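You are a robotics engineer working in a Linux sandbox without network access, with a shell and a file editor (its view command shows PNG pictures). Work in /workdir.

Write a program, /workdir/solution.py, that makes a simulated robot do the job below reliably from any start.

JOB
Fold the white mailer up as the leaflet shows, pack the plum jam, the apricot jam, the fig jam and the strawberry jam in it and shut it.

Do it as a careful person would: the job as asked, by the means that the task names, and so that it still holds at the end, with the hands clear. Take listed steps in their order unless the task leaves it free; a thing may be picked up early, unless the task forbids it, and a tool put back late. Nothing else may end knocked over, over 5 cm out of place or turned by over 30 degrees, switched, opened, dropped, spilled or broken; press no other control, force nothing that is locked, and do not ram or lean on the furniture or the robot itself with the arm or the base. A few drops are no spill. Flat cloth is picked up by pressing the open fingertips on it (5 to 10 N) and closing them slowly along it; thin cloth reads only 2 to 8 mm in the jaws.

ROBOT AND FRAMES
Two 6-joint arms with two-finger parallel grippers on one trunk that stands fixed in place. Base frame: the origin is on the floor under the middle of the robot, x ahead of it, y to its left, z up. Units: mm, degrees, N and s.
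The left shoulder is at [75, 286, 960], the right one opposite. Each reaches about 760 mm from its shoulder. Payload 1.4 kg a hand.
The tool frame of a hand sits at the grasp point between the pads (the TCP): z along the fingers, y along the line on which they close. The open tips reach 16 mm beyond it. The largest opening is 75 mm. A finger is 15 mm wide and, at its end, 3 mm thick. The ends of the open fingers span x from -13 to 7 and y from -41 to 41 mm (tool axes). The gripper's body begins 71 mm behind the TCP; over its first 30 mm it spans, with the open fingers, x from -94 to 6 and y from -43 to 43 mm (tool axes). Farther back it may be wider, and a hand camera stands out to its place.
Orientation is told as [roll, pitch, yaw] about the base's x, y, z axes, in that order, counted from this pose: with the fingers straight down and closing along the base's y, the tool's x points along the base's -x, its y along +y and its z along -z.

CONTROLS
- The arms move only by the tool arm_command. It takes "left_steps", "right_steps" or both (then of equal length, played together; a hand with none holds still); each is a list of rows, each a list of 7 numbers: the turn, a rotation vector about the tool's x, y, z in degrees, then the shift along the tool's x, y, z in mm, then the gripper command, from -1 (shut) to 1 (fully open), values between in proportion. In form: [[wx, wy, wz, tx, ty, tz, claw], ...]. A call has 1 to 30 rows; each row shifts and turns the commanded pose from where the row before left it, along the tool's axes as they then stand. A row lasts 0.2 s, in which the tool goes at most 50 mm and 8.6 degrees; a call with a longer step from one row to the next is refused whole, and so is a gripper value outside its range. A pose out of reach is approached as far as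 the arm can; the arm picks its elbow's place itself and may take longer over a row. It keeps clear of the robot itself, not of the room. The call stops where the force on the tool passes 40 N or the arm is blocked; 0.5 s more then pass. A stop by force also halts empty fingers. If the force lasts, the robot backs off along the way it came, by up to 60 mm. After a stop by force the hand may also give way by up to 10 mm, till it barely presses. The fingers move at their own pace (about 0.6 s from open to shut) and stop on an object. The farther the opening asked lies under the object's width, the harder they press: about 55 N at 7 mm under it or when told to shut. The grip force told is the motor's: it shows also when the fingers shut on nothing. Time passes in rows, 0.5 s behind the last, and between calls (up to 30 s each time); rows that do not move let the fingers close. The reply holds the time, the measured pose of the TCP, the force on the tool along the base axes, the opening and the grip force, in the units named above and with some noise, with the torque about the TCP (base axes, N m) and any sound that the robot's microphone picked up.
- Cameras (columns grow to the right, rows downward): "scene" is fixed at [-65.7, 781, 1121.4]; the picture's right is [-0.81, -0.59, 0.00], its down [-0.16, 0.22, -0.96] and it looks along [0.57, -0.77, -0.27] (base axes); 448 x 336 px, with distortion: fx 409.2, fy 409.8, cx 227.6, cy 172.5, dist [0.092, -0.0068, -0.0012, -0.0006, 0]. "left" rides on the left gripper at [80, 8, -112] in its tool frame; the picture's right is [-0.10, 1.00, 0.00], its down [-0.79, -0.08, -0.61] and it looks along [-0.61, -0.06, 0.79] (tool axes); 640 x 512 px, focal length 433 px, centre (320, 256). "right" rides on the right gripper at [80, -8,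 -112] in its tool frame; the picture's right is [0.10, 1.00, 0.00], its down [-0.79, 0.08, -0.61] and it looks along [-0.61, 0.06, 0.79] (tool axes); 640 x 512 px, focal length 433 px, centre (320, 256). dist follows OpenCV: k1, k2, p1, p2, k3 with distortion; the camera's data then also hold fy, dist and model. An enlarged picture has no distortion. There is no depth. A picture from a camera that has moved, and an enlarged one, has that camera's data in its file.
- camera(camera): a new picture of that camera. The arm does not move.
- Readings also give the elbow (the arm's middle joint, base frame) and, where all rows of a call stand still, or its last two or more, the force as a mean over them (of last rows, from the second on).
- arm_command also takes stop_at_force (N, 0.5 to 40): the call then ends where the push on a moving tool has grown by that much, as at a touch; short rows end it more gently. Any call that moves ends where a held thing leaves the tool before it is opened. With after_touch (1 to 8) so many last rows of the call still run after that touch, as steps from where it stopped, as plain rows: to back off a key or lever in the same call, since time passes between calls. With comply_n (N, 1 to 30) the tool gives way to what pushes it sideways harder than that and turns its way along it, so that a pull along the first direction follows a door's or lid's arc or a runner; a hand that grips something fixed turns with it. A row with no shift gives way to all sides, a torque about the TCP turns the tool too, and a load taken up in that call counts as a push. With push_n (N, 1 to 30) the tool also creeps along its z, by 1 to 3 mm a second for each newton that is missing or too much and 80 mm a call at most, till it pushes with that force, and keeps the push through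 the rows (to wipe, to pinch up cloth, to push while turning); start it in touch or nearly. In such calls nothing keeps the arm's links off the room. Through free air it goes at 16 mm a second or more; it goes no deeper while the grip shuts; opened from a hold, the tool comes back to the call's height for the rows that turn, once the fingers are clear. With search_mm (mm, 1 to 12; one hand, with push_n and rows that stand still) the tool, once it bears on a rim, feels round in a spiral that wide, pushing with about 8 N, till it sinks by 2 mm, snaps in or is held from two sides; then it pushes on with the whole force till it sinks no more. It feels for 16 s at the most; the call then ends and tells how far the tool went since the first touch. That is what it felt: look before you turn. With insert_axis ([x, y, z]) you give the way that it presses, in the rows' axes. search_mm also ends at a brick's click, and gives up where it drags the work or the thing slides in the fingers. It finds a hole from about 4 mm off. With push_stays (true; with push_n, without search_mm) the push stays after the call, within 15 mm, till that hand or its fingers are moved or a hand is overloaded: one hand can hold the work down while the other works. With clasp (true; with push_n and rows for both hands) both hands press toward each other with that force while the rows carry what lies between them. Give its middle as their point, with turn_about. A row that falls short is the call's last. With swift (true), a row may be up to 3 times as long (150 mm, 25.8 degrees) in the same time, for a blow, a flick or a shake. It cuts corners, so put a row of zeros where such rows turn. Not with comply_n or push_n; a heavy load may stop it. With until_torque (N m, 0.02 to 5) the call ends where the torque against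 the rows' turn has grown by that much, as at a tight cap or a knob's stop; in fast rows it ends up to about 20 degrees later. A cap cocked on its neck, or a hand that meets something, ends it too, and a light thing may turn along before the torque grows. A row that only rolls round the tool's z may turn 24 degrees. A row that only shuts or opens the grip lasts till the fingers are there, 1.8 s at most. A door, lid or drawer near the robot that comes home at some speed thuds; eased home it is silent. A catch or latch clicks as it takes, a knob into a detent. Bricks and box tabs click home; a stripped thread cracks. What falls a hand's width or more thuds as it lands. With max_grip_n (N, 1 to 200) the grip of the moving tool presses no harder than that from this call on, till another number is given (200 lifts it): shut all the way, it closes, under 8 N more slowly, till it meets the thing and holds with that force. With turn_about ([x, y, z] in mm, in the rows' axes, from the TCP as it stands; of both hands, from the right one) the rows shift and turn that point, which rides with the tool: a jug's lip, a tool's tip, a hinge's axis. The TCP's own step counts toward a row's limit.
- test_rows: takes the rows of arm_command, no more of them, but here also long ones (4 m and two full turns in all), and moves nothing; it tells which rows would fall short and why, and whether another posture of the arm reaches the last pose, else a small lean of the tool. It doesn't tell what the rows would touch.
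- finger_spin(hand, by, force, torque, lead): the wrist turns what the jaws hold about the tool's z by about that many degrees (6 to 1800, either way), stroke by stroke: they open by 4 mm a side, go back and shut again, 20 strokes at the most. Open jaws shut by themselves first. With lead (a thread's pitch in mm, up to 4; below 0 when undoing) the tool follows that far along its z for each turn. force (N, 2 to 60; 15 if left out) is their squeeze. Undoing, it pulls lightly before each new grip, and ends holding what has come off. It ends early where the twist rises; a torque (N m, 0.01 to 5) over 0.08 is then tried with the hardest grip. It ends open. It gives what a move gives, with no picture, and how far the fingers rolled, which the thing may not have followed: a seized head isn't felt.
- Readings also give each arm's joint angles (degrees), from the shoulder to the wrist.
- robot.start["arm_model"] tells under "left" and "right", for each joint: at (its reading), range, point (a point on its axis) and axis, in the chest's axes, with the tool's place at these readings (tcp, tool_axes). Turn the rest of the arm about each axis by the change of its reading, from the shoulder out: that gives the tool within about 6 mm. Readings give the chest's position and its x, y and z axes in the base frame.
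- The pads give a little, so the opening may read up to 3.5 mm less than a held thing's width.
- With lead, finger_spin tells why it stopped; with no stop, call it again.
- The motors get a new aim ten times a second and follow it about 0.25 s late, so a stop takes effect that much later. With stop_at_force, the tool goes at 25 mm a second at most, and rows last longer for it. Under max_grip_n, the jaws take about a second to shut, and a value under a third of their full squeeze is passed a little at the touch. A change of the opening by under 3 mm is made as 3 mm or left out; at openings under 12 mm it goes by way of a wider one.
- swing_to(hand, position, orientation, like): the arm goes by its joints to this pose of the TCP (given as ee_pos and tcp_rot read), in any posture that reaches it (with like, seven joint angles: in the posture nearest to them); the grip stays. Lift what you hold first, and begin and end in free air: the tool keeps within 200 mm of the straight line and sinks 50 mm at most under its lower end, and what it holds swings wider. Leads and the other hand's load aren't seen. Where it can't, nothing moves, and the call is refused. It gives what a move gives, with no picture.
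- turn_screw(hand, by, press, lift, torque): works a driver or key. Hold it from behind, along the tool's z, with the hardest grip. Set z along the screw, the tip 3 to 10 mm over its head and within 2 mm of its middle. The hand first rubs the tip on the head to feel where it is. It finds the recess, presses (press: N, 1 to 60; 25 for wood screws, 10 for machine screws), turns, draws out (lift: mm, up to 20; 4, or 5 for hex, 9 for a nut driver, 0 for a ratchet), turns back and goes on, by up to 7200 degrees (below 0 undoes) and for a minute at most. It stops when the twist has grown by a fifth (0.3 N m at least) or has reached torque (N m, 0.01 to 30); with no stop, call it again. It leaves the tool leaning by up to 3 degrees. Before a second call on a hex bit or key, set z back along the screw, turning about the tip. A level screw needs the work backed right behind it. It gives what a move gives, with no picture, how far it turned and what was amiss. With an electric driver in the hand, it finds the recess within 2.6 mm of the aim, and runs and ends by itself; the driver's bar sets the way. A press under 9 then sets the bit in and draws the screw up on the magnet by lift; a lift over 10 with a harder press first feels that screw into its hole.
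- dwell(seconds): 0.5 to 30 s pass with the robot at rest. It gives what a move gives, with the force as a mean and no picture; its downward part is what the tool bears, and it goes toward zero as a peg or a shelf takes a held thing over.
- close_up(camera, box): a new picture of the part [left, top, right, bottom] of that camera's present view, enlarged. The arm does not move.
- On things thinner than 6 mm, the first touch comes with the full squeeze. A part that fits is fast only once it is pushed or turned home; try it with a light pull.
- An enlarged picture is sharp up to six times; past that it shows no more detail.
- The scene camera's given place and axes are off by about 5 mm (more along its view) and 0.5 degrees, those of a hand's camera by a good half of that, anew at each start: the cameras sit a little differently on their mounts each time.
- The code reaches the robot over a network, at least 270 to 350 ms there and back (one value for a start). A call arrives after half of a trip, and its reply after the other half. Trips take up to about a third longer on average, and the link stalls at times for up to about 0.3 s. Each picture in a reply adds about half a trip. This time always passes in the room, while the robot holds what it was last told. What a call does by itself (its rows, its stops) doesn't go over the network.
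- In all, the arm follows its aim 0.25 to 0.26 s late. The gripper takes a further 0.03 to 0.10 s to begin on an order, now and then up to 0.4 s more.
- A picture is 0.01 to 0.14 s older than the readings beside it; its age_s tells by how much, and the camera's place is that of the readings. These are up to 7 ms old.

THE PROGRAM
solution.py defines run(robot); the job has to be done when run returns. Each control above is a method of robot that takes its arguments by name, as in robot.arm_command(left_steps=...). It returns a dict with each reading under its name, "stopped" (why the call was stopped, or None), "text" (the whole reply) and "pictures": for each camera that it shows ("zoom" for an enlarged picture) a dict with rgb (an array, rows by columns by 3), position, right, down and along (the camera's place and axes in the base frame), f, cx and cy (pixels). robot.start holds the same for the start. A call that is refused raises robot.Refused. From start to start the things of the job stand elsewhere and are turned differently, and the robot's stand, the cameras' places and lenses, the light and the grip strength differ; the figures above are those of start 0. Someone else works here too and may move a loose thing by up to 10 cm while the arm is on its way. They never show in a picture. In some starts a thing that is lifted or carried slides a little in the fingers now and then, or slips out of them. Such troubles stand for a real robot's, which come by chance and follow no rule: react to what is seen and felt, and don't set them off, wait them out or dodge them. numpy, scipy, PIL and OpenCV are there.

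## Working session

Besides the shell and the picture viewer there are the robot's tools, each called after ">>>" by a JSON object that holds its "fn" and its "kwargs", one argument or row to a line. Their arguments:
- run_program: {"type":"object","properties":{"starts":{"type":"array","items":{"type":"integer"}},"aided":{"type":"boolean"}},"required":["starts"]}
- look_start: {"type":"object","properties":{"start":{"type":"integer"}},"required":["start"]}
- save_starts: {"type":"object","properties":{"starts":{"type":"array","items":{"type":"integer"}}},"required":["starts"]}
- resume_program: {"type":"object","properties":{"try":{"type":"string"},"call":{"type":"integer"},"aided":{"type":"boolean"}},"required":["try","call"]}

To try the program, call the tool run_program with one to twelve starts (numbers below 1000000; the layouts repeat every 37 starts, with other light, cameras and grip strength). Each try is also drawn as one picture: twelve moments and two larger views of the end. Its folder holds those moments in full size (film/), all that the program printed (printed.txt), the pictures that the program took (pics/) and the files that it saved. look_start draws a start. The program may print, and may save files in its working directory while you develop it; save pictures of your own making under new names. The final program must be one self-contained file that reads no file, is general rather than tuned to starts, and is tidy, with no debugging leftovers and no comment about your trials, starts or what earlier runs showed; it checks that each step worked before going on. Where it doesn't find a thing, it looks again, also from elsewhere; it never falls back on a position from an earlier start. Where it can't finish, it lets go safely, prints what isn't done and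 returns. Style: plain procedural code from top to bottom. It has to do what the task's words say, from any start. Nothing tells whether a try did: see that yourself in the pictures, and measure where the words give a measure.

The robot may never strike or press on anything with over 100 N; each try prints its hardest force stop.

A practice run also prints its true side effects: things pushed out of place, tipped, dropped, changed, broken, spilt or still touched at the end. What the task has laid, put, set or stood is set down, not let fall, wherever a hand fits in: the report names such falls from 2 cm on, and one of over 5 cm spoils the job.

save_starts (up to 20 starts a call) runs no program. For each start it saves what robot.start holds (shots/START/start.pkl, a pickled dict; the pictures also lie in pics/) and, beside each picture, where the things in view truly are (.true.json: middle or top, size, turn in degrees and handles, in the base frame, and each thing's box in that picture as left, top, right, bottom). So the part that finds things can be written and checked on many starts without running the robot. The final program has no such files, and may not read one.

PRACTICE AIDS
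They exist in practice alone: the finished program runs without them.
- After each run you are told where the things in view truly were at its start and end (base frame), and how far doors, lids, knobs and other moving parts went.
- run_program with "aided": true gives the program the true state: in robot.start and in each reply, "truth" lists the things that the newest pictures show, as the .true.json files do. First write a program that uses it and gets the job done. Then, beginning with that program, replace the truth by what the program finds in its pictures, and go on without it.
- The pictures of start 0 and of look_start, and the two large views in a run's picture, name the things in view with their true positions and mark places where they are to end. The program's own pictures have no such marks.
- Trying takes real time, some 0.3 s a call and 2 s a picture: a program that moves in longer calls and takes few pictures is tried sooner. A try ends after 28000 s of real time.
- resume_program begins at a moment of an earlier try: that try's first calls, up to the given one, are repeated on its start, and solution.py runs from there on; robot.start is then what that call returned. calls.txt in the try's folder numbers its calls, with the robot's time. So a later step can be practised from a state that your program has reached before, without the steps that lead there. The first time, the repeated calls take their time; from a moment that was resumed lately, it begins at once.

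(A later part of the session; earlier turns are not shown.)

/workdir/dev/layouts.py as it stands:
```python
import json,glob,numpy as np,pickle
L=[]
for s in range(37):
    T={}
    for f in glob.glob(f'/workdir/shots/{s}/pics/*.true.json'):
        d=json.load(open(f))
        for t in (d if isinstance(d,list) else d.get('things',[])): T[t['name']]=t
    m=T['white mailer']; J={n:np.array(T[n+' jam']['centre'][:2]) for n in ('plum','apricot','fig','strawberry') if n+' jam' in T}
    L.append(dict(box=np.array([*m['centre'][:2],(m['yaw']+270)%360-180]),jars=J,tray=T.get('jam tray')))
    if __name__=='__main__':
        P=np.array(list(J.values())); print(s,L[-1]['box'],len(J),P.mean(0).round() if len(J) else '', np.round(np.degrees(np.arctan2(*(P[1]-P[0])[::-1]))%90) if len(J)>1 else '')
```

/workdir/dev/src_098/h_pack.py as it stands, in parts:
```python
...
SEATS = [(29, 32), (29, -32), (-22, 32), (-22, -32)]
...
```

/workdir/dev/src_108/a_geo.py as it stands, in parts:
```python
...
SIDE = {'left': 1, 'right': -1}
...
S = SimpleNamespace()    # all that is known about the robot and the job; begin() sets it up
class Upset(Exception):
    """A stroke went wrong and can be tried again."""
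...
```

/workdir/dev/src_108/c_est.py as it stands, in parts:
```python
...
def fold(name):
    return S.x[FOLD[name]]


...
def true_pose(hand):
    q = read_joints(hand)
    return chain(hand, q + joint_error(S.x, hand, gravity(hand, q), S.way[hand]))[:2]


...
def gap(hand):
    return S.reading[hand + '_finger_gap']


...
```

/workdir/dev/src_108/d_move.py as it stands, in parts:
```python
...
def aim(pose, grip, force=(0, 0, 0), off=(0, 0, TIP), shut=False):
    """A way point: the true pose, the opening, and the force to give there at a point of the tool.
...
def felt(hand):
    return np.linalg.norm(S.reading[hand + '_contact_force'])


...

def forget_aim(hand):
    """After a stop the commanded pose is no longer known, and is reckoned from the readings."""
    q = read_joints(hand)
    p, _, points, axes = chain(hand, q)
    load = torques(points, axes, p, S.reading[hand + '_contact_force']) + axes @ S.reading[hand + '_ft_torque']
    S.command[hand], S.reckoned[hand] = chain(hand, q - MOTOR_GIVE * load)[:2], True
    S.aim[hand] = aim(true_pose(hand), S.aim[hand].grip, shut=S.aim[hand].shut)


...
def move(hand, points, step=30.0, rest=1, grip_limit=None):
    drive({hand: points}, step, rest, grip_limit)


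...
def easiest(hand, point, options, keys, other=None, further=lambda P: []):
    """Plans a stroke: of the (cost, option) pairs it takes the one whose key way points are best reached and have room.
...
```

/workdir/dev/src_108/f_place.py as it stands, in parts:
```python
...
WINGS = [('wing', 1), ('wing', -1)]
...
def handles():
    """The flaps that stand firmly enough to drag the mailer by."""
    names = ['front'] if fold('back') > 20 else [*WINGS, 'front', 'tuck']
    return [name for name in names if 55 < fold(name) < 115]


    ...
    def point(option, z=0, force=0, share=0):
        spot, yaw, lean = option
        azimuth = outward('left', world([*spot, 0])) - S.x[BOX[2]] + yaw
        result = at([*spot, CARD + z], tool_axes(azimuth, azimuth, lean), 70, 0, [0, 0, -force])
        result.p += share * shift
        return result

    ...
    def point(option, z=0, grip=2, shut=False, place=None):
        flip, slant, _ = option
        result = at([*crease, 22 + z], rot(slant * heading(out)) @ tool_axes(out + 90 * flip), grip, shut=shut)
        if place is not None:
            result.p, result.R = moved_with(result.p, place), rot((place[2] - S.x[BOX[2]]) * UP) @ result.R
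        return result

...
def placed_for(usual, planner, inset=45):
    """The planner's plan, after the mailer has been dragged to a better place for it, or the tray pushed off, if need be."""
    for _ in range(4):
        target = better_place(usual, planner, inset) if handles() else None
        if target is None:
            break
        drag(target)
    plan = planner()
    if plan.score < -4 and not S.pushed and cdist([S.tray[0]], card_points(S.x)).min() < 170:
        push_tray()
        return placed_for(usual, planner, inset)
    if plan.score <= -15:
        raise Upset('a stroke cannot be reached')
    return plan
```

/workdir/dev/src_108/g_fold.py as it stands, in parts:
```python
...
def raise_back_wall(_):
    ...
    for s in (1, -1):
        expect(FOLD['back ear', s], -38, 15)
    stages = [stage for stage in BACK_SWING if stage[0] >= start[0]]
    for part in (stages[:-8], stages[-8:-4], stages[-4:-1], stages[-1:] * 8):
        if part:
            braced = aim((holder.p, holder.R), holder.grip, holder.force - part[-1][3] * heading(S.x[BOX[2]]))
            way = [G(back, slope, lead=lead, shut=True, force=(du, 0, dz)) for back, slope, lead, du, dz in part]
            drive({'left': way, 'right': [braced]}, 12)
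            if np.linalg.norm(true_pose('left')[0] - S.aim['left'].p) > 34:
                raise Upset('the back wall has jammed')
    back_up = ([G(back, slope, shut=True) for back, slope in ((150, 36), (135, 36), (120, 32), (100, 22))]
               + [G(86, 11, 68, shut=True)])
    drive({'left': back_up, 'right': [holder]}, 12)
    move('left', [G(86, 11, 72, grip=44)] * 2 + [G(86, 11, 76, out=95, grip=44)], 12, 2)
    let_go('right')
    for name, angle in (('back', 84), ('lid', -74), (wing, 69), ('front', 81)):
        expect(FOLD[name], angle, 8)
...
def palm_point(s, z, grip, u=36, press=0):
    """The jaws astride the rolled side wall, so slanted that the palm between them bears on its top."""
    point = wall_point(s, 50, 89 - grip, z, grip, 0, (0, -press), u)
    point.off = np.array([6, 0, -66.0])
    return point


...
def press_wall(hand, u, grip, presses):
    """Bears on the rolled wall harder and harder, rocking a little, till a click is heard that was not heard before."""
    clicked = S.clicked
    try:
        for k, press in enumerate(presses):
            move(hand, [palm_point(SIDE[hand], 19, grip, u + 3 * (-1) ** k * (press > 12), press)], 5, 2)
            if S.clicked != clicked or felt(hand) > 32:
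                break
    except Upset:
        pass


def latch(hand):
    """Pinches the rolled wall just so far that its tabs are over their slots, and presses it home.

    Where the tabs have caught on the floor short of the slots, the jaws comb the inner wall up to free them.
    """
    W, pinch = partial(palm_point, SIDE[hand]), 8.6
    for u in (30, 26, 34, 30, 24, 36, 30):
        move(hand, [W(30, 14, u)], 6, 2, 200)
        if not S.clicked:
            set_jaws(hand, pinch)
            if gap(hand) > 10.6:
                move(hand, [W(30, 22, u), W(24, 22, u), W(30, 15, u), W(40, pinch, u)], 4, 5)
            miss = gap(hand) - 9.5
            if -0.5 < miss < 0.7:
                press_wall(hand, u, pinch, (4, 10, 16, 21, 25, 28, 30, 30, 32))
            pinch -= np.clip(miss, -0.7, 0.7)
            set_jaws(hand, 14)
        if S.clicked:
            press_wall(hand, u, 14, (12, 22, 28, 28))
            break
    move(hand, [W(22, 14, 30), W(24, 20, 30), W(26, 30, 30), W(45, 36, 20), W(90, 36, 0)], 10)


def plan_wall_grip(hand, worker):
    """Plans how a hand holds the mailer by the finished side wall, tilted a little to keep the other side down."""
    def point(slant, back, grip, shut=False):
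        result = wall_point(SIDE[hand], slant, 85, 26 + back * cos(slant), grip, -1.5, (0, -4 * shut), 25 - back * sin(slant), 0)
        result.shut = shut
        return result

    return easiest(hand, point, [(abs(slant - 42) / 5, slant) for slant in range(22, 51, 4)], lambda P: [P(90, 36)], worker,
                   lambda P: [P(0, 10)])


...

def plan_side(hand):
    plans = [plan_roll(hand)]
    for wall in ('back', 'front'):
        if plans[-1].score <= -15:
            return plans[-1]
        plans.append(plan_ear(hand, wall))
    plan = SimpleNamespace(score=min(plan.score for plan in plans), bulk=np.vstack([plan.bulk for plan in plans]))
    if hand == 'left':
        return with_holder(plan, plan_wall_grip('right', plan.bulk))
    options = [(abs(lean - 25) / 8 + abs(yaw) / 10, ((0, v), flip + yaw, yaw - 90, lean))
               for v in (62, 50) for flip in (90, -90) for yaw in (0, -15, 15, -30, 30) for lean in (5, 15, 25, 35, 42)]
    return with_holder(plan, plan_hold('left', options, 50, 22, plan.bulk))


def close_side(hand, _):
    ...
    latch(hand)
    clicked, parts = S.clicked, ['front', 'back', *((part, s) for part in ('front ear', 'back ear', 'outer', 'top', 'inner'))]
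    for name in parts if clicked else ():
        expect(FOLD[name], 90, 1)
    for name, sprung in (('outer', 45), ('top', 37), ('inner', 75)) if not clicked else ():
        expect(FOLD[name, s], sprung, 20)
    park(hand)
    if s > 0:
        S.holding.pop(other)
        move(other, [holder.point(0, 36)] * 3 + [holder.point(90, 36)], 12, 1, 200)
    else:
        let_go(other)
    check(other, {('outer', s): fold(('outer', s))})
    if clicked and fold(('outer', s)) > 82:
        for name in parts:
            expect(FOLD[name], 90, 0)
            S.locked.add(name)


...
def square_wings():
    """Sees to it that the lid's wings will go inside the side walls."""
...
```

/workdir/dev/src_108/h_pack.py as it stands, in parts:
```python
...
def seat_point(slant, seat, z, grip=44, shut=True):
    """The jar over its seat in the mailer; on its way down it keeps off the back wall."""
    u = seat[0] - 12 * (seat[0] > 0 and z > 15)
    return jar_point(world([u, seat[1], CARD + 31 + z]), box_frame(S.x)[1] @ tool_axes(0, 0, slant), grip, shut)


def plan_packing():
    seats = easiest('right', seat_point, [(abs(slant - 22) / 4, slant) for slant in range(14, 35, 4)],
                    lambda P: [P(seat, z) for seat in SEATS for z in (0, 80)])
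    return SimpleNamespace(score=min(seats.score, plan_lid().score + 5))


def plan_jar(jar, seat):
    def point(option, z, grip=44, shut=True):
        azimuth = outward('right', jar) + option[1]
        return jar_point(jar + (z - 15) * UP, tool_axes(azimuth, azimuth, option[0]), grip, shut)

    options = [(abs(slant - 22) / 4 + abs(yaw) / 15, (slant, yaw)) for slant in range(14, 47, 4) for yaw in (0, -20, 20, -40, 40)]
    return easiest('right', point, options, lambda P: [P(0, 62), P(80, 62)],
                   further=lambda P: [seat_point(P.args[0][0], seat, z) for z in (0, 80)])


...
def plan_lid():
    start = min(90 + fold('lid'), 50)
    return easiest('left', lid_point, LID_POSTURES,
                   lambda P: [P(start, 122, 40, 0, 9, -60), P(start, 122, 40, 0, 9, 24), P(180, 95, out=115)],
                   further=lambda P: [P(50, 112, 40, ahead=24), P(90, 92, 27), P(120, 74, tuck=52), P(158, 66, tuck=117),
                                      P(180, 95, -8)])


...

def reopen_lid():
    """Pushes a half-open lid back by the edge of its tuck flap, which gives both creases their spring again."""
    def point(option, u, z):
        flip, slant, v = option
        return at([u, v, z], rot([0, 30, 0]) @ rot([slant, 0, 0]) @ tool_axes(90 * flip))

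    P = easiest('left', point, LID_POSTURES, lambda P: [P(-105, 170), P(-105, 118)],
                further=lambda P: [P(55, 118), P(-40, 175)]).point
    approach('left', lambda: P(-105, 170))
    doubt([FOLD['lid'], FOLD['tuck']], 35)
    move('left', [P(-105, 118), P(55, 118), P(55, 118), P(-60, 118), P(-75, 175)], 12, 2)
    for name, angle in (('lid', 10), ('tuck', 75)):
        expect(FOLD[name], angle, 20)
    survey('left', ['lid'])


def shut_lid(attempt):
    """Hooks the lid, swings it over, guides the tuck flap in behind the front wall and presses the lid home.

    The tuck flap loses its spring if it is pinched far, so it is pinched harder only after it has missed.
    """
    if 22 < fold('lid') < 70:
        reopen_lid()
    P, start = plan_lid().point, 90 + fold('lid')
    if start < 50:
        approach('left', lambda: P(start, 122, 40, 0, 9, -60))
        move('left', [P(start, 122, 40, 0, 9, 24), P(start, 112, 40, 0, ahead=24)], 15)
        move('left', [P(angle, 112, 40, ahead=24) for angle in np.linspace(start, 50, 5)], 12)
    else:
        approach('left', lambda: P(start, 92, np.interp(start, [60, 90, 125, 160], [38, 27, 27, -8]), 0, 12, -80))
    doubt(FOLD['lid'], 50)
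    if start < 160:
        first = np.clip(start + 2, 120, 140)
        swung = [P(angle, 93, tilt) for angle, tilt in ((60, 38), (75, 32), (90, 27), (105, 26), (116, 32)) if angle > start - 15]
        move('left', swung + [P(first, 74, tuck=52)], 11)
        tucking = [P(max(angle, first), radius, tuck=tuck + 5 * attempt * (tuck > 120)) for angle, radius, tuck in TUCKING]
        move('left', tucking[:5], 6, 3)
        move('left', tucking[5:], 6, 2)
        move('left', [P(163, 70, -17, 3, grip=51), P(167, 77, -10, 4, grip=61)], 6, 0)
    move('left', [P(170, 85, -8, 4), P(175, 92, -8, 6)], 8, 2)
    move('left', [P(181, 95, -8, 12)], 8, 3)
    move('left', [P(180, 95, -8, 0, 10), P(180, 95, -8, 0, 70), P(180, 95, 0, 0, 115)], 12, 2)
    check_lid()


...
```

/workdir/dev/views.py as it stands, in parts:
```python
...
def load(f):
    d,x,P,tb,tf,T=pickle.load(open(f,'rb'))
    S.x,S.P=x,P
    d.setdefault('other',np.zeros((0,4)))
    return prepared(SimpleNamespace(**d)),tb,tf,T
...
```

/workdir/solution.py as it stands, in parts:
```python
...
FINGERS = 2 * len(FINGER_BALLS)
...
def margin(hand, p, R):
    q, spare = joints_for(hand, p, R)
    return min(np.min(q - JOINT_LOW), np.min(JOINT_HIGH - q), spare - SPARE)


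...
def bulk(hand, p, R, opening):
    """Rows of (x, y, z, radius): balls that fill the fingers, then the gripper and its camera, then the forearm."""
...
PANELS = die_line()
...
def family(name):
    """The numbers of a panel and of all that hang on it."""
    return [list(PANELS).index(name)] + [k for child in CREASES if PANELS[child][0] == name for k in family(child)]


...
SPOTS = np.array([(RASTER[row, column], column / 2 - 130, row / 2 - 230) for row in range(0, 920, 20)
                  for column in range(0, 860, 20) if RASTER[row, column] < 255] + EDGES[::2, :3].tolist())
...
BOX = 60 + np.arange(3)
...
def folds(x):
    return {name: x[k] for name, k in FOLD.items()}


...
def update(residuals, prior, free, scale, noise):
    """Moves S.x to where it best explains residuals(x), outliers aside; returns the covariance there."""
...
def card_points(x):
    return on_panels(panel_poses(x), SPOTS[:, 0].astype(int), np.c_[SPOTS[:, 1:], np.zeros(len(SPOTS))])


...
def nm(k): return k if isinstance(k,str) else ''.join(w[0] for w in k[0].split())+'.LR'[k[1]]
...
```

```bash
cd /workdir; for d in runs/108_start*; do echo $d; sed -n '/shut_lid 0/,/lid seen/p' $d/log.txt | grep "^  \. " | head -7 | tail -6| cut -c1-100 | awk '{printf "%s\n",$0}' | sed 's/B\[.*//' ; done | head -90
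```

```text
runs/108_start234
  . 487  l [120.  20.  96.] F [-0.  0. -1.] g 75.0 0 wR=91 lid=-75 wL=88 tuck=71 
  . 490  l [-10.  19. 117.] F [-2. -1.  3.] g 33.8 2 wR=91 lid=48 wL=88 tuck=118 
  . 491  l [-27.  19.  78.] F [-2.  1.  1.] g 44.1 0 wR=91 lid=74 wL=89 tuck=106 
  . 492  l [-48.  24.  75.] F [ 1. -1.  0.] g 60.8 1 wR=91 lid=79 wL=89 tuck=99 
  . 493  l [-72.  29.  61.] F [2. 0. 3.] g 74.8 0 lid=89 wL=89 tuck=90 
  . 494  l [-72.  32.  53.] F [-3.  7. 22.] g 74.8 0 lid=92 wL=89 tuck=88 
runs/108_start235
  . 460  l [120.  21.  94.] F [ 2. -0. -0.] g 74.8 0 wR=93 lid=-76 tuck=67 wL=89 
  . 463  l [ -9.  19. 116.] F [-2. -0.  2.] g 35.4 2 wR=93 lid=50 tuck=116 wL=89 
  . 464  l [-28.  20.  77.] F [-2.  3.  2.] g 41.4 1 wR=93 lid=76 tuck=105 wL=89 
  . 465  l [-48.  24.  74.] F [ 1. -1. -0.] g 60.7 0 wR=93 lid=81 tuck=97 wL=89 
  . 466  l [-74.  31.  60.] F [ 0. -0.  2.] g 74.8 0 lid=91 tuck=89 wL=89 
  . 467  l [-72.  33.  53.] F [-3.  8. 24.] g 74.8 0 lid=92 tuck=88 wL=89 
runs/108_start236
  . 494  l [122.  21.  96.] F [ 2. -2.  0.] g 75.1 0 wR=92 lid=-75 wL=88 tuck=69 
  . 498  l [-10.  18. 117.] F [-1.  1.  1.] g 34.8 2 wR=92 lid=49 wL=88 tuck=115 
  . 499  l [-29.  20.  79.] F [-1.  1.  2.] g 41.6 2 wR=92 lid=74 wL=89 tuck=104 
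  . 500  l [-49.  28.  73.] F [ 1. -1. -1.] g 61.3 1 lid=82 wL=89 tuck=97 
  . 501  l [-74.  32.  61.] F [ 1. -1.  3.] g 75.1 0 lid=90 wL=89 tuck=89 
  . 502  l [-73.  35.  53.] F [-2.  8. 23.] g 75.1 0 lid=92 wL=89 tuck=88 
runs/108_start237
  . 474  l [120.  20.  94.] F [ 3. -1. -1.] g 75.0 0 wR=94 lid=-76 wL=89 tuck=72 
  . 477  l [ -7.  20. 116.] F [-3. -0.  2.] g 34.2 3 wR=94 lid=44 wL=89 tuck=131 
  . 478  l [-24.  19.  82.] F [-3.  2.  5.] g 42.8 2 wR=94 lid=68 wL=89 tuck=120 
  . 479  l [-48.  25.  77.] F [ 1. -1. -1.] g 60.8 1 lid=77 wL=89 tuck=100 
  . 480  l [-73.  29.  63.] F [ 2. -0.  2.] g 75.0 1 lid=90 wL=89 tuck=90 
  . 481  l [-72.  31.  54.] F [-3.  8. 22.] g 74.9 0 lid=92 wL=89 tuck=88 
runs/108_start238
  . 482  l [119.  21. 100.] F [ 2. -1. -1.] g 75.0 0 wL=88 lid=-73 wR=94 tuck=66 
  . 486  l [-11.  20. 116.] F [-2.  1.  2.] g 34.0 3 wL=88 lid=49 wR=94 tuck=120 
  . 487  l [-30.  23.  77.] F [-1.  0.  2.] g 42.7 1 wL=89 lid=75 tuck=105 
  . 488  l [-49.  30.  72.] F [1. 1. 0.] g 61.2 1 wL=89 lid=82 tuck=96 
  . 489  l [-73.  37.  59.] F [1. 1. 5.] g 75.0 0 wL=89 lid=91 tuck=88 
  . 490  l [-70.  38.  52.] F [-3.  9. 25.] g 75.0 0 wL=89 lid=92 tuck=88 
runs/108_start239
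  . 475  l [119.  22. 102.] F [ 1. -1. -0.] g 74.8 0 wR=93 lid=-72 wL=88 tuck=65 
  . 478  l [ -9.  19. 115.] F [-2. -0.  2.] g 34.0 2 wR=93 lid=50 wL=88 tuck=119 
  . 479  l [-26.  20.  78.] F [-1.  0.  2.] g 41.4 1 lid=74 wL=89 tuck=106 
  . 480  l [-46.  26.  73.] F [ 1. -1. -0.] g 61.0 1 lid=81 wL=89 tuck=98 
  . 481  l [-73.  31.  60.] F [1. 1. 2.] g 75.0 0 lid=90 wL=89 tuck=89 
  . 482  l [-71.  33.  53.] F [-3.  7. 23.] g 75.0 0 lid=92 wL=89 tuck=88 
runs/108_start240
  . 552  l [120.  20. 101.] F [ 2. -1. -0.] g 74.8 0 wL=84 lid=-74 wR=93 tuck=72 
  . 555  l [-14.  20. 116.] F [-2. -1.  3.] g 35.2 2 wL=88 lid=49 wR=93 tuck=120 
  . 556  l [-25.  19.  82.] F [-2. -0.  2.] g 42.8 2 wL=89 lid=70 wR=93 tuck=112 
  . 557  l [-46.  24.  77.] F [ 1. -0.  1.] g 60.5 1 wL=89 lid=78 wR=93 tuck=100 
  . 558  l [-73.  30.  63.] F [2. 0. 3.] g 74.8 0 wL=89 lid=90 tuck=90 
  . 559  l [-72.  33.  52.] F [-5. 11. 29.] g 74.5 0 wL=89 lid=92 tuck=88 
runs/108_start241
  . 452  l [ -0.  13. 121.] F [0. 1. 4.] g 35.0 1 lid=20 wL=76 wR=91 tuck=143 
  . 453  l [  3.  10. 106.] F [ 8.  3. 18.] g 44.5 10 lid=23 wL=75 wR=91 tuck=143 
  . 454  l [-13.   8. 101.] F [-2.  5. 23.] g 61.9 4 lid=22 wL=75 wR=91 tuck=106 
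  . 455  l [-32.   4.  94.] F [10.  4. 29.] g 75.1 0 lid=25 wL=74 wR=91 tuck=103 
  . 467  l [  1.  -7. 121.] F [0. 1. 1.] g 32.0 1 lid=23 wL=74 wR=91 tuck=146 
  . 468  l [  4.  -9. 107.] F [ 8.  2. 19.] g 41.1 13 lid=24 wL=73 wR=91 tuck=150 
runs/108_start242
  . 485  l [120.   0. 102.] F [ 2. -2. -0.] g 75.0 0 wR=92 lid=-70 wL=89 tuck=71 
  . 488  l [ -8.  -2. 118.] F [-1. -1.  2.] g 34.1 2 wR=92 lid=47 wL=89 tuck=120 
  . 489  l [-28.  -2.  79.] F [-2.  1.  1.] g 42.5 1 wR=92 lid=73 wL=89 tuck=107 
  . 490  l [-46.   3.  74.] F [ 1. -1.  0.] g 61.4 1 wR=92 lid=79 wL=89 tuck=99 
  . 491  l [-72.   9.  61.] F [ 2. -0.  2.] g 75.0 0 wR=92 lid=90 wL=89 tuck=90 
  . 492  l [-70.  10.  54.] F [-2.  7. 23.] g 75.0 0 wR=92 lid=91 wL=89 tuck=88 
runs/108_start243
  . 492  l [119.  19. 104.] F [ 3. -2. -1.] g 74.5 0 wL=88 lid=-70 tuck=73 wR=90 
  . 495  l [-14.  18. 117.] F [-3.  1.  3.] g 34.9 2 wL=88 lid=47 tuck=120 wR=90 
  . 496  l [-29.  18.  79.] F [-1.  0.  3.] g 42.5 0 wL=89 lid=72 tuck=110 
  . 497  l [-47.  23.  74.] F [ 1. -1. -0.] g 61.4 0 wL=89 lid=78 tuck=99 
  . 498  l [-72.  28.  62.] F [ 1. -0.  3.] g 75.1 0 wL=89 lid=88 tuck=91 
  . 499  l [-72.  30.  53.] F [-2.  6. 21.] g 75.1 0 wL=89 lid=91 tuck=88 
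runs/108_start244
  . 473  l [119.  21. 103.] F [ 3. -2.  0.] g 75.0 0 wL=89 lid=-72 wR=93 tuck=68 
  . 476  l [-11.  19. 118.] F [-1. -2.  3.] g 34.7 1 wL=89 lid=47 wR=93 tuck=113 
  . 477  l [-30.  19.  80.] F [-2. -0.  1.] g 43.7 1 wL=89 lid=72 wR=93 tuck=103 
  . 478  l [-46.  24.  75.] F [ 1. -1.  1.] g 61.4 1 wL=89 lid=78 wR=93 tuck=100 
  . 479  l [-72.  29.  61.] F [2. 2. 2.] g 75.0 0 wL=89 lid=89 tuck=91 
  . 480  l [-72.  32.  53.] F [-3.  6. 21.] g 75.0 0 wL=89 lid=92 tuck=88 
runs/108_start245
  . 442  l [122.  20.  93.] F [ 2. -1.  0.] g 74.9 0 wL=89 lid=-77 wR=91 tuck=69 
  . 445  l [-10.  19. 116.] F [-1.  1.  2.] g 34.8 2 wL=89 lid=48 wR=91 tuck=120 
  . 446  l [-26.  19.  79.] F [-2.  0.  2.] g 41.6 2 wL=89 lid=73 tuck=112 
  . 447  l [-47.  24.  76.] F [ 1. -1.  0.] g 61.4 2 wL=89 lid=79 wR=91 tuck=99 
  . 448  l [-73.  29.  62.] F [1. 1. 3.] g 74.6 1 wL=89 lid=89 tuck=90 
  . 449  l [-72.  32.  53.] F [-3.  7. 25.] g 74.6 0 wL=89 lid=92 tuck=88 
```

```bash
cd /workdir; python3 - <<'E'
import re
def sub(f,a,b):
    s=open(f).read(); assert s.count(a)==1,(f,a,s.count(a)); open(f,'w').write(s.replace(a,b))
H='src/h_pack.py'; G='src/g_fold.py'; F='src/f_place.py'; D='src/d_move.py'
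sub(H,'''def plan_packing():
    seats = easiest('right', seat_point, [(abs(slant - 22) / 4, slant) for slant in range(14, 35, 4)],
                    lambda P: [P(seat, z) for seat in SEATS for z in (0, 80)])
    return SimpleNamespace(score=min(seats.score, plan_lid().score + 5))
''','''def slants(seat):
    """The slants that the hand may have at a seat, with their cost. At the back row it needs more to clear the lid's wings."""
    return [(max((34 - slant) / 2, (slant - 34) / 4) if seat[0] > 0 else abs(slant - 22) / 4, slant) for slant in range(14, 47, 4)]


def plan_packing():
    plans = [easiest('right', seat_point, slants(seat), lambda P: [P(seat, 0), P(seat, 80)]) for seat in SEATS]
    return SimpleNamespace(score=min(plan_lid().score + 5, *(plan.score for plan in plans)))
''')
sub(H,'''    options = [(abs(slant - 22) / 4 + abs(yaw) / 15, (slant, yaw)) for slant in range(14, 47, 4) for yaw in (0, -20, 20, -40, 40)]
''','''    options = [(cost + abs(yaw) / 15, (slant, yaw)) for cost, slant in slants(seat) for yaw in (0, -20, 20, -40, 40)]
''')
sub(H,'''        reopen_lid()
    P, start''','''        reopen_lid()
    if fold('lid') <= 22:
        square_wings()
    P, start''')
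sub(H,'''        move('left', tucking[5:], 6, 2)
''','''        move('left', tucking[5:], 6, 2)
        if lag('left') > 24:
            raise Upset('the lid has caught on something')
''')
sub(G,"np.linalg.norm(true_pose('left')[0] - S.aim['left'].p) > 34","lag('left') > 34")
sub(D,'''def forget_aim(hand):''','''def lag(hand):
    return np.linalg.norm(true_pose(hand)[0] - S.aim[hand].p)


def forget_aim(hand):''')
sub(F,'''    """The flaps that stand firmly enough to drag the mailer by."""
    names = ['front'] if fold('back') > 20 else [*WINGS, 'front', 'tuck']
    return [name for name in names if 55 < fold(name) < 115]''','''    """The flaps that stand firmly enough to drag the mailer by, as long as it is empty."""
    names = ['front'] if fold('back') > 20 else [*WINGS, 'front', 'tuck']
    return [name for name in names if 55 < fold(name) < 115 and S.free == SEATS]''')
sub(F,"if plan.score < -4 and not S.pushed and cdist","if plan.score < -4 and not S.pushed and S.free == SEATS and cdist")
sub(G,'''                   lambda P: [P(0, 10)])
''','''                   lambda P: [P(0, 10), palm_point(SIDE[hand], 18, 14, 30, 25)])
''')
sub(G,'''def plan_side(hand):''','''def release_wall(plan):
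    """The grip lifts the wall's top a little, so the palm presses it home again before the hand leaves."""
    hand, P = plan.hand, plan.point
    S.holding.pop(hand)
    move(hand, [P(0, 14)], 12, 4, 200)
    press_wall(hand, 30, 14, (4, 12, 22, 28))
    move(hand, [palm_point(SIDE[hand], 22, 14, 30), P(0, 36), P(0, 36), P(90, 36)], 12)


def plan_side(hand):''')
sub(G,'''        S.holding.pop(other)
        move(other, [holder.point(0, 36)] * 3 + [holder.point(90, 36)], 12, 1, 200)
''','''        release_wall(holder)
''')
sub(G,'''            if S.clicked != clicked or felt(hand) > 32:
''','''            if S.clicked != clicked or felt(hand) > 32 or gap(hand) < 8.45:
''')
sub(G,"for u in (30, 26, 34, 30, 24, 36, 30):","for u in (30, 26, 34, 30, 24, 36, 30, 26, 34):")
E
awk 'length>130{print FILENAME": "FNR}' src/*.py; sed -n 1,150p src/a_geo.py | grep -n "def bulk" ; grep -n "def bulk" -B22 -A16 src/*.py | cut -c1-190
```

```text
src/h_pack.py: 16
137:def bulk(hand, p, R, opening):
src/a_geo.py-115-    own_axes = ([0, 0, -s], [0, 1, 0], [0, 1, 0], [0, 1, 0], [0, 0, s], [-s, 0, 0])
src/a_geo.py-116-    p, A, points, axes = np.zeros(3), np.eye(3), [], []
src/a_geo.py-117-    for offset, axis, angle in zip(offsets, np.array(own_axes, float), q - [0, 0, 90, 0, 90, 0]):
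src/a_geo.py-118-        p = p + A @ offset
src/a_geo.py-119-        points.append(p)
src/a_geo.py-120-        axes.append(A @ axis)
src/a_geo.py-121-        A = A @ rot(axis * angle)
src/a_geo.py-122-    R = A @ [[0, 0, 1], [0, 1, 0], [-1, 0, 0]]
src/a_geo.py-123-    return p + R @ [44, 0, 166.3], R, np.array(points), np.array(axes)
src/a_geo.py-124-
src/a_geo.py-125-
src/a_geo.py-126-def torques(points, axes, at, force):
src/a_geo.py-127-    """The joint torques in N m that a force at a point gives."""
src/a_geo.py-128-    return np.sum(axes * np.cross(at - points, force), axis=1) / 1000
src/a_geo.py-129-
src/a_geo.py-130-
src/a_geo.py-131-def gravity(hand, q):
src/a_geo.py-132-    p, R, points, axes = chain(hand, q)
src/a_geo.py-133-    masses = ((1.0, points[2], 1), (0.8, points[3], 2), (0.4, points[4], 3), (0.7, p + R @ [-44, 0, -100], 5))
src/a_geo.py-134-    return sum(torques(points, axes, at, -9.81 * m * UP) * (np.arange(6) <= last) for m, at, last in masses)
src/a_geo.py-135-
src/a_geo.py-136-
src/a_geo.py:137:def bulk(hand, p, R, opening):
src/a_geo.py-138-    """Rows of (x, y, z, radius): balls that fill the fingers, then the gripper and its camera, then the forearm."""
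src/a_geo.py-139-    finger = FINGER_BALLS + [0, opening / 2, 0, 0]
src/a_geo.py-140-    own = np.r_[finger, finger * [1, -1, 1, 1], BODY_BALLS * [1, SIDE[hand], 1, 1]]
src/a_geo.py-141-    elbow, wrist, knuckle = chain(hand, joints_for(hand, p, R)[0])[2][2:5]
src/a_geo.py-142-    arm = np.r_[np.linspace(knuckle, wrist, 3), np.linspace(wrist, elbow, 7)[1:]]
src/a_geo.py-143-    return np.r_[np.c_[p + own[:, :3] @ R.T, own[:, 3]], np.c_[arm, np.full(len(arm), 35.0)]]
src/a_geo.py-144-
src/a_geo.py-145-
src/a_geo.py-146-def outward(hand, point):
src/a_geo.py-147-    """The azimuth from the arm's foot to a point."""
src/a_geo.py-148-    return np.degrees(np.arctan2(point[1] - 300 * SIDE[hand], point[0] - 60))
src/a_geo.py-149-
src/a_geo.py-150-
--
src/d_move.py-141-            raise Upset('the arm was stopped')
src/d_move.py-142-        else:
src/d_move.py-143-            done += 24
src/d_move.py-144-
src/d_move.py-145-
src/d_move.py-146-def move(hand, points, step=30.0, rest=1, grip_limit=None):
src/d_move.py-147-    drive({hand: points}, step, rest, grip_limit)
src/d_move.py-148-
src/d_move.py-149-
src/d_move.py-150-def set_jaws(hand, opening):
src/d_move.py-151-    """Moves the jaws alone."""
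src/d_move.py-152-    last = S.aim[hand]
src/d_move.py-153-    S.aim[hand] = aim((last.p, last.R), opening, last.force, last.off)
src/d_move.py-154-    send({hand: [[0.0] * 6 + [claw(S.aim[hand])]] * 7}, 200)
src/d_move.py-155-
src/d_move.py-156-
src/d_move.py-157-# ---------------------------------------------------------------- choosing postures and ways
src/d_move.py-158-
src/d_move.py-159-def card_points(x):
src/d_move.py-160-    return on_panels(panel_poses(x), SPOTS[:, 0].astype(int), np.c_[SPOTS[:, 1:], np.zeros(len(SPOTS))])
src/d_move.py-161-
src/d_move.py-162-
src/d_move.py:163:def bulks(hand, points):
src/d_move.py-164-    return np.vstack([bulk(hand, point.p, point.R, point.grip) for point in points])
src/d_move.py-165-
src/d_move.py-166-
src/d_move.py-167-def to_things(points):
src/d_move.py-168-    """How far these points are from the robot's stand, the leaflet, the tray and the jars.
src/d_move.py-169-
src/d_move.py-170-    The leaflet may be anywhere beyond the blank, except where a jar is being fetched from.
src/d_move.py-171-    """
src/d_move.py-172-    height = points[:, 2] - TABLE
src/d_move.py-173-    gaps = [np.maximum(points[:, 0] - 130, height - 130),
src/d_move.py-174-            np.maximum(S.far + 0.3 * height - points[:, 0], 110 - np.linalg.norm(points[:, :2] - S.fetching, axis=1))]
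src/d_move.py-175-    if S.tray is not None:
src/d_move.py-176-        gaps.append(np.maximum(np.abs((points - S.tray[0]) @ S.tray[1])[:, :2].max(axis=1) - 90, height - 12))
src/d_move.py-177-    gaps += [np.maximum(np.linalg.norm(points[:, :2] - jar, axis=1) - 28, height - 56) for jar in S.jars]
src/d_move.py-178-    return np.min(gaps, axis=0)
src/d_move.py-179-
```

```bash
cd /workdir; python3 - <<'E'
def sub(f,a,b):
    s=open(f).read(); assert s.count(a)==1,(f,a,s.count(a)); open(f,'w').write(s.replace(a,b))
sub('src/h_pack.py','''    return [(max((34 - slant) / 2, (slant - 34) / 4) if seat[0] > 0 else abs(slant - 22) / 4, slant) for slant in range(14, 47, 4)]
''','''    best, under = (34, 2) if seat[0] > 0 else (22, 4)
    return [(max((best - slant) / under, (slant - best) / 4), slant) for slant in range(14, 47, 4)]
''')
E
dev/mk.sh; cat > /tmp/clr.py <<'E'
import pickle,os,numpy as np
src=open('/workdir/solution.py').read(); os.chdir('/tmp'); exec(src)
a,b=pickle.load(open('/workdir/runs/108_start241/cp_373.pkl','rb')); vars(S).update(a)
print(S.x[BOX], {nm(k):round(v) for k,v in folds(S.x).items()})
card=card_points(S.x); pan=SPOTS[:,0].astype(int)
names=list(PANELS) if 'PANELS' in globals() else None
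for seat in SEATS:
  for slant in (22,30,34,38,42):
    o=[]
    for z,g in ((0,44),(0,54),(30,44),(75,54)):
        P=seat_point(slant,seat,z,g); B=bulk('right',P.p,P.R,g)
        d=cdist(B[:,:3],card)-B[:,3:]
        f=d[:FINGERS]; r=d[FINGERS:]
        i=np.unravel_index(f.argmin(),f.shape); j=np.unravel_index(r.argmin(),r.shape)
        wing=np.isin(pan,family('lid'))
        o.append(f"f{f.min():.0f}(p{pan[i[1]]}) w{f[:,wing].min():.0f} b{r.min():.0f}(p{pan[j[1]]}) m{margin('right',P.p,P.R):.0f}")
    print(seat,slant,*o,sep=' | ')
E
python3 /tmp/clr.py
```

```text
[397.6 103.3  51.7] {'front': 90, 'back': 90, 'lid': -74, 'tuck': 67, 'oL': 90, 'tL': 90, 'iL': 90, 'feL': 90, 'beL': 90, 'wL': 88, 'oR': 90, 'tR': 90, 'iR': 90, 'feR': 90, 'beR': 90, 'wR': 92}
(29, 32) | 22 | f9(p10) w9 b18(p10) m23 | f6(p6) w7 b18(p10) m23 | f18(p6) w33 b46(p10) m28 | f39(p6) w45 b84(p10) m15
(29, 32) | 30 | f9(p6) w17 b31(p10) m57 | f4(p6) w16 b31(p10) m57 | f18(p6) w37 b59(p10) m58 | f38(p6) w44 b95(p10) m50
(29, 32) | 34 | f8(p6) w22 b34(p1) m69 | f4(p6) w20 b34(p1) m69 | f18(p6) w37 b60(p1) m66 | f38(p6) w44 b95(p1) m58
(29, 32) | 38 | f8(p6) w24 b32(p6) m71 | f3(p6) w24 b32(p6) m71 | f18(p6) w36 b57(p1) m74 | f38(p6) w43 b89(p1) m66
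(29, 32) | 42 | f7(p6) w26 b29(p6) m73 | f2(p6) w26 b29(p6) m73 | f17(p6) w36 b55(p1) m79 | f38(p6) w43 b83(p1) m74
(29, -32) | 22 | f8(p16) w8 b16(p16) m21 | f6(p16) w6 b16(p16) m21 | f18(p13) w32 b45(p16) m26 | f39(p13) w44 b83(p16) m13
(29, -32) | 30 | f9(p13) w16 b29(p16) m55 | f4(p13) w15 b29(p16) m55 | f18(p13) w37 b58(p16) m58 | f38(p12) w43 b94(p16) m48
(29, -32) | 34 | f8(p12) w21 b34(p1) m68 | f4(p13) w20 b34(p1) m68 | f18(p13) w37 b60(p1) m66 | f38(p12) w43 b95(p1) m58
(29, -32) | 38 | f8(p12) w24 b32(p12) m71 | f3(p12) w24 b32(p12) m71 | f18(p13) w36 b57(p1) m74 | f38(p12) w43 b89(p1) m66
(29, -32) | 42 | f7(p12) w26 b29(p12) m73 | f2(p12) w26 b29(p12) m73 | f17(p13) w36 b54(p1) m78 | f38(p12) w42 b83(p1) m73
(-22, 32) | 22 | f10(p6) w53 b38(p1) m55 | f6(p6) w52 b38(p1) m55 | f18(p6) w65 b68(p1) m50 | f38(p6) w81 b105(p10) m41
(-22, 32) | 30 | f7(p1) w63 b33(p1) m70 | f4(p6) w63 b33(p1) m70 | f18(p6) w74 b63(p1) m65 | f38(p6) w80 b108(p1) m56
(-22, 32) | 34 | f4(p1) w68 b31(p1) m78 | f4(p1) w68 b31(p1) m78 | f18(p6) w75 b61(p1) m72 | f38(p6) w80 b106(p1) m64
(-22, 32) | 38 | f1(p1) w73 b29(p1) m73 | f1(p1) w73 b29(p1) m73 | f18(p6) w75 b58(p1) m75 | f38(p6) w80 b103(p1) m71
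(-22, 32) | 42 | f-2(p1) w76 b28(p1) m68 | f-2(p1) w76 b28(p1) m68 | f17(p1) w74 b56(p1) m70 | f38(p6) w79 b100(p1) m74
(-22, -32) | 22 | f10(p12) w53 b38(p1) m54 | f6(p12) w52 b38(p1) m54 | f18(p13) w65 b68(p1) m49 | f38(p12) w81 b104(p16) m40
(-22, -32) | 30 | f7(p1) w63 b33(p1) m70 | f4(p12) w63 b33(p1) m70 | f18(p13) w74 b63(p1) m64 | f38(p12) w80 b108(p1) m56
(-22, -32) | 34 | f4(p1) w68 b31(p1) m77 | f4(p1) w68 b31(p1) m77 | f18(p12) w75 b61(p1) m72 | f38(p13) w80 b106(p1) m63
(-22, -32) | 38 | f1(p1) w73 b29(p1) m74 | f1(p1) w73 b29(p1) m74 | f18(p12) w75 b58(p1) m76 | f38(p12) w79 b103(p1) m71
(-22, -32) | 42 | f-2(p1) w76 b28(p1) m69 | f-2(p1) w76 b28(p1) m69 | f17(p1) w74 b56(p1) m70 | f38(p13) w79 b100(p1) m74
```

```bash
cd /workdir; (python3 dev/dry.py $(seq 0 2 36) > /tmp/d0.txt 2>&1 &); python3 dev/dry.py $(seq 1 2 35) > /tmp/d1.txt 2>&1; sleep 20; cat /tmp/d0.txt /tmp/d1.txt | sort -n | cut -c1-260
```

```text
0 e236 f681 t964 cpu10 >365,195,12 >360,185,62 >390,160,22 >390,195,0 >400,100,52 lid:10
1 e186 f631 t978 cpu9 >335,195,20 >360,185,62 >375,180,22 >390,195,0 >400,100,52 lid:10
2 e286 f768 t959 cpu12 >350,215,12 >360,185,62 >390,160,22 >390,195,0 >400,100,52 lid:10
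3 e286 f769 t969 cpu9 >365,195,12 >350,215,5 >360,185,62 >390,160,22 >390,195,0 >400,100,52 lid:10
4 e336 f781 t984 cpu13 >381,195,12 >381,235,-18 >385,200,8 >381,185,62 >390,160,22 >390,195,0 >441,100,52 lid:9
5 e286 f766 t973 cpu17 >350,235,12 >360,185,62 >390,200,22 >330,255,0 >390,150,10 >400,100,52 lid:10
6 e286 f758 t961 cpu10 fold_fl:4 >365,195,12 >360,185,62 >390,160,22 >390,195,0 >400,100,52 lid:10
7 e236 f687 t968 cpu45 >335,215,4 >360,205,55 >330,200,7 >315,255,0 >390,150,10 >370,140,52 lid:10
8 e336 f791 t994 cpu14 >s381,195 >381,235,-18 >385,200,8 >381,185,62 >390,160,22 >390,195,0 >441,100,52 lid:9
9 e286 f787 t953 cpu12 >365,195,12 >360,185,62 >390,180,22 >375,195,-7 >400,100,52 lid:10
10 e236 f720 t959 cpu9 >350,215,12 >360,185,62 >390,160,22 >390,195,0 [fold_ear r thing-4] >400,100,52 lid:10
11 e286 f743 t968 cpu12 >350,215,12 >360,185,62 >375,200,15 >375,215,-8 >390,150,10 >400,120,52 lid:10
12 e186 f645 t974 cpu9 >350,215,19 >360,185,62 >390,160,22 >390,195,0 >400,100,52 lid:10
13 e336 f781 t965 cpu10 fold_fl:3 >381,195,12 >385,200,8 >381,185,62 >390,160,22 >390,195,0 >441,100,52 lid:9
14 e186 f654 t971 cpu9 >350,215,12 >360,185,62 >390,160,22 >390,195,0 >400,100,52 lid:10
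15 e236 f752 t958 cpu9 >350,215,12 >360,185,62 >390,160,22 >390,195,0 >400,100,52 lid:10
16 e336 f781 t985 cpu16 >s381,195 >381,235,-18 >385,200,8 >381,185,62 >390,160,22 >390,195,0 >441,100,52 lid:9
17 e336 f781 t982 cpu19 >381,235,-18 >385,200,8 >381,185,62 >390,180,22 >390,215,-7 >390,150,10 >441,100,52 lid:9
18 e186 f631 t966 cpu10 >335,195,20 >360,185,62 >375,180,22 >390,195,0 >400,100,52 lid:10
19 e236 f681 t975 cpu11 >365,195,12 >350,215,5 >360,185,62 >390,160,22 >375,215,0 >400,100,52 lid:10
20 e336 f781 t970 cpu12 >381,235,-18 >385,200,8 >381,185,62 >390,160,22 >390,195,0 >441,100,52 lid:9
21 e336 f781 t987 cpu11 >381,195,12 >381,195,12 >385,200,8 >381,185,62 >390,160,22 >390,215,0 [fold_ear r thing-4] >441,100,52 lid:9
22 e336 f781 t983 cpu11 >381,195,12 >381,235,-18 >385,200,8 >381,185,62 >390,160,22 >390,195,0 >441,100,52 lid:9
23 e286 f731 t963 cpu9 >350,215,12 >360,185,62 >390,160,22 >390,195,0 >400,100,52 lid:10
24 e236 f681 t950 cpu10 >360,185,62 >390,160,22 >390,195,0 >400,100,52 lid:10
25 e236 f695 t946 cpu10 >360,185,62 >390,160,22 >390,195,0 >400,100,52 lid:10
26 e236 f681 t970 cpu10 >365,195,12 >360,185,62 >390,160,22 >390,195,0 >400,100,52 lid:10
27 e336 f781 t1034 cpu25 >381,235,-18 >385,260,30 >381,205,69 >405,240,30 [push_tray r thing-9] PUSH-21 >390,215,-15 [fold_ear r thing-3] roll_or:4 >390,150,10 >441,160,37 >441,160,60 lid:10
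28 e336 f781 t969 cpu11 >381,235,-18 >385,200,8 >381,185,62 >390,160,22 >390,195,0 >441,100,52 lid:9
29 e286 f731 t960 cpu9 >350,215,12 >360,185,62 >390,160,22 >375,195,0 >400,100,52 lid:10
30 e336 f797 t981 cpu13 >381,195,12 >381,235,-18 >385,200,8 >381,185,62 >390,160,22 >390,215,0 >441,100,52 lid:9
31 e336 f781 t962 cpu9 >381,235,-18 >385,200,8 >381,185,62 >390,200,22 >390,195,0 >441,100,52 lid:9
32 e336 f781 t1002 cpu12 >s381,195 >381,195,12 >381,235,-18 >385,200,8 >381,185,62 >390,160,22 >390,195,0 >441,100,52 lid:9
33 e286 f773 t958 cpu8 >365,195,12 >360,185,62 >390,160,22 >390,195,0 >400,100,52 lid:10
34 e286 f731 t973 cpu11 >350,215,12 >360,185,62 >390,160,22 >390,195,-8 >390,150,10 >400,100,52 lid:10
35 e286 f731 t956 cpu8 >350,215,12 >360,185,62 >390,160,22 >375,195,0 >400,100,52 lid:10
36 e286 f747 t966 cpu9 >350,215,12 >360,185,62 >390,160,22 >390,195,0 >400,100,52 lid:10
```

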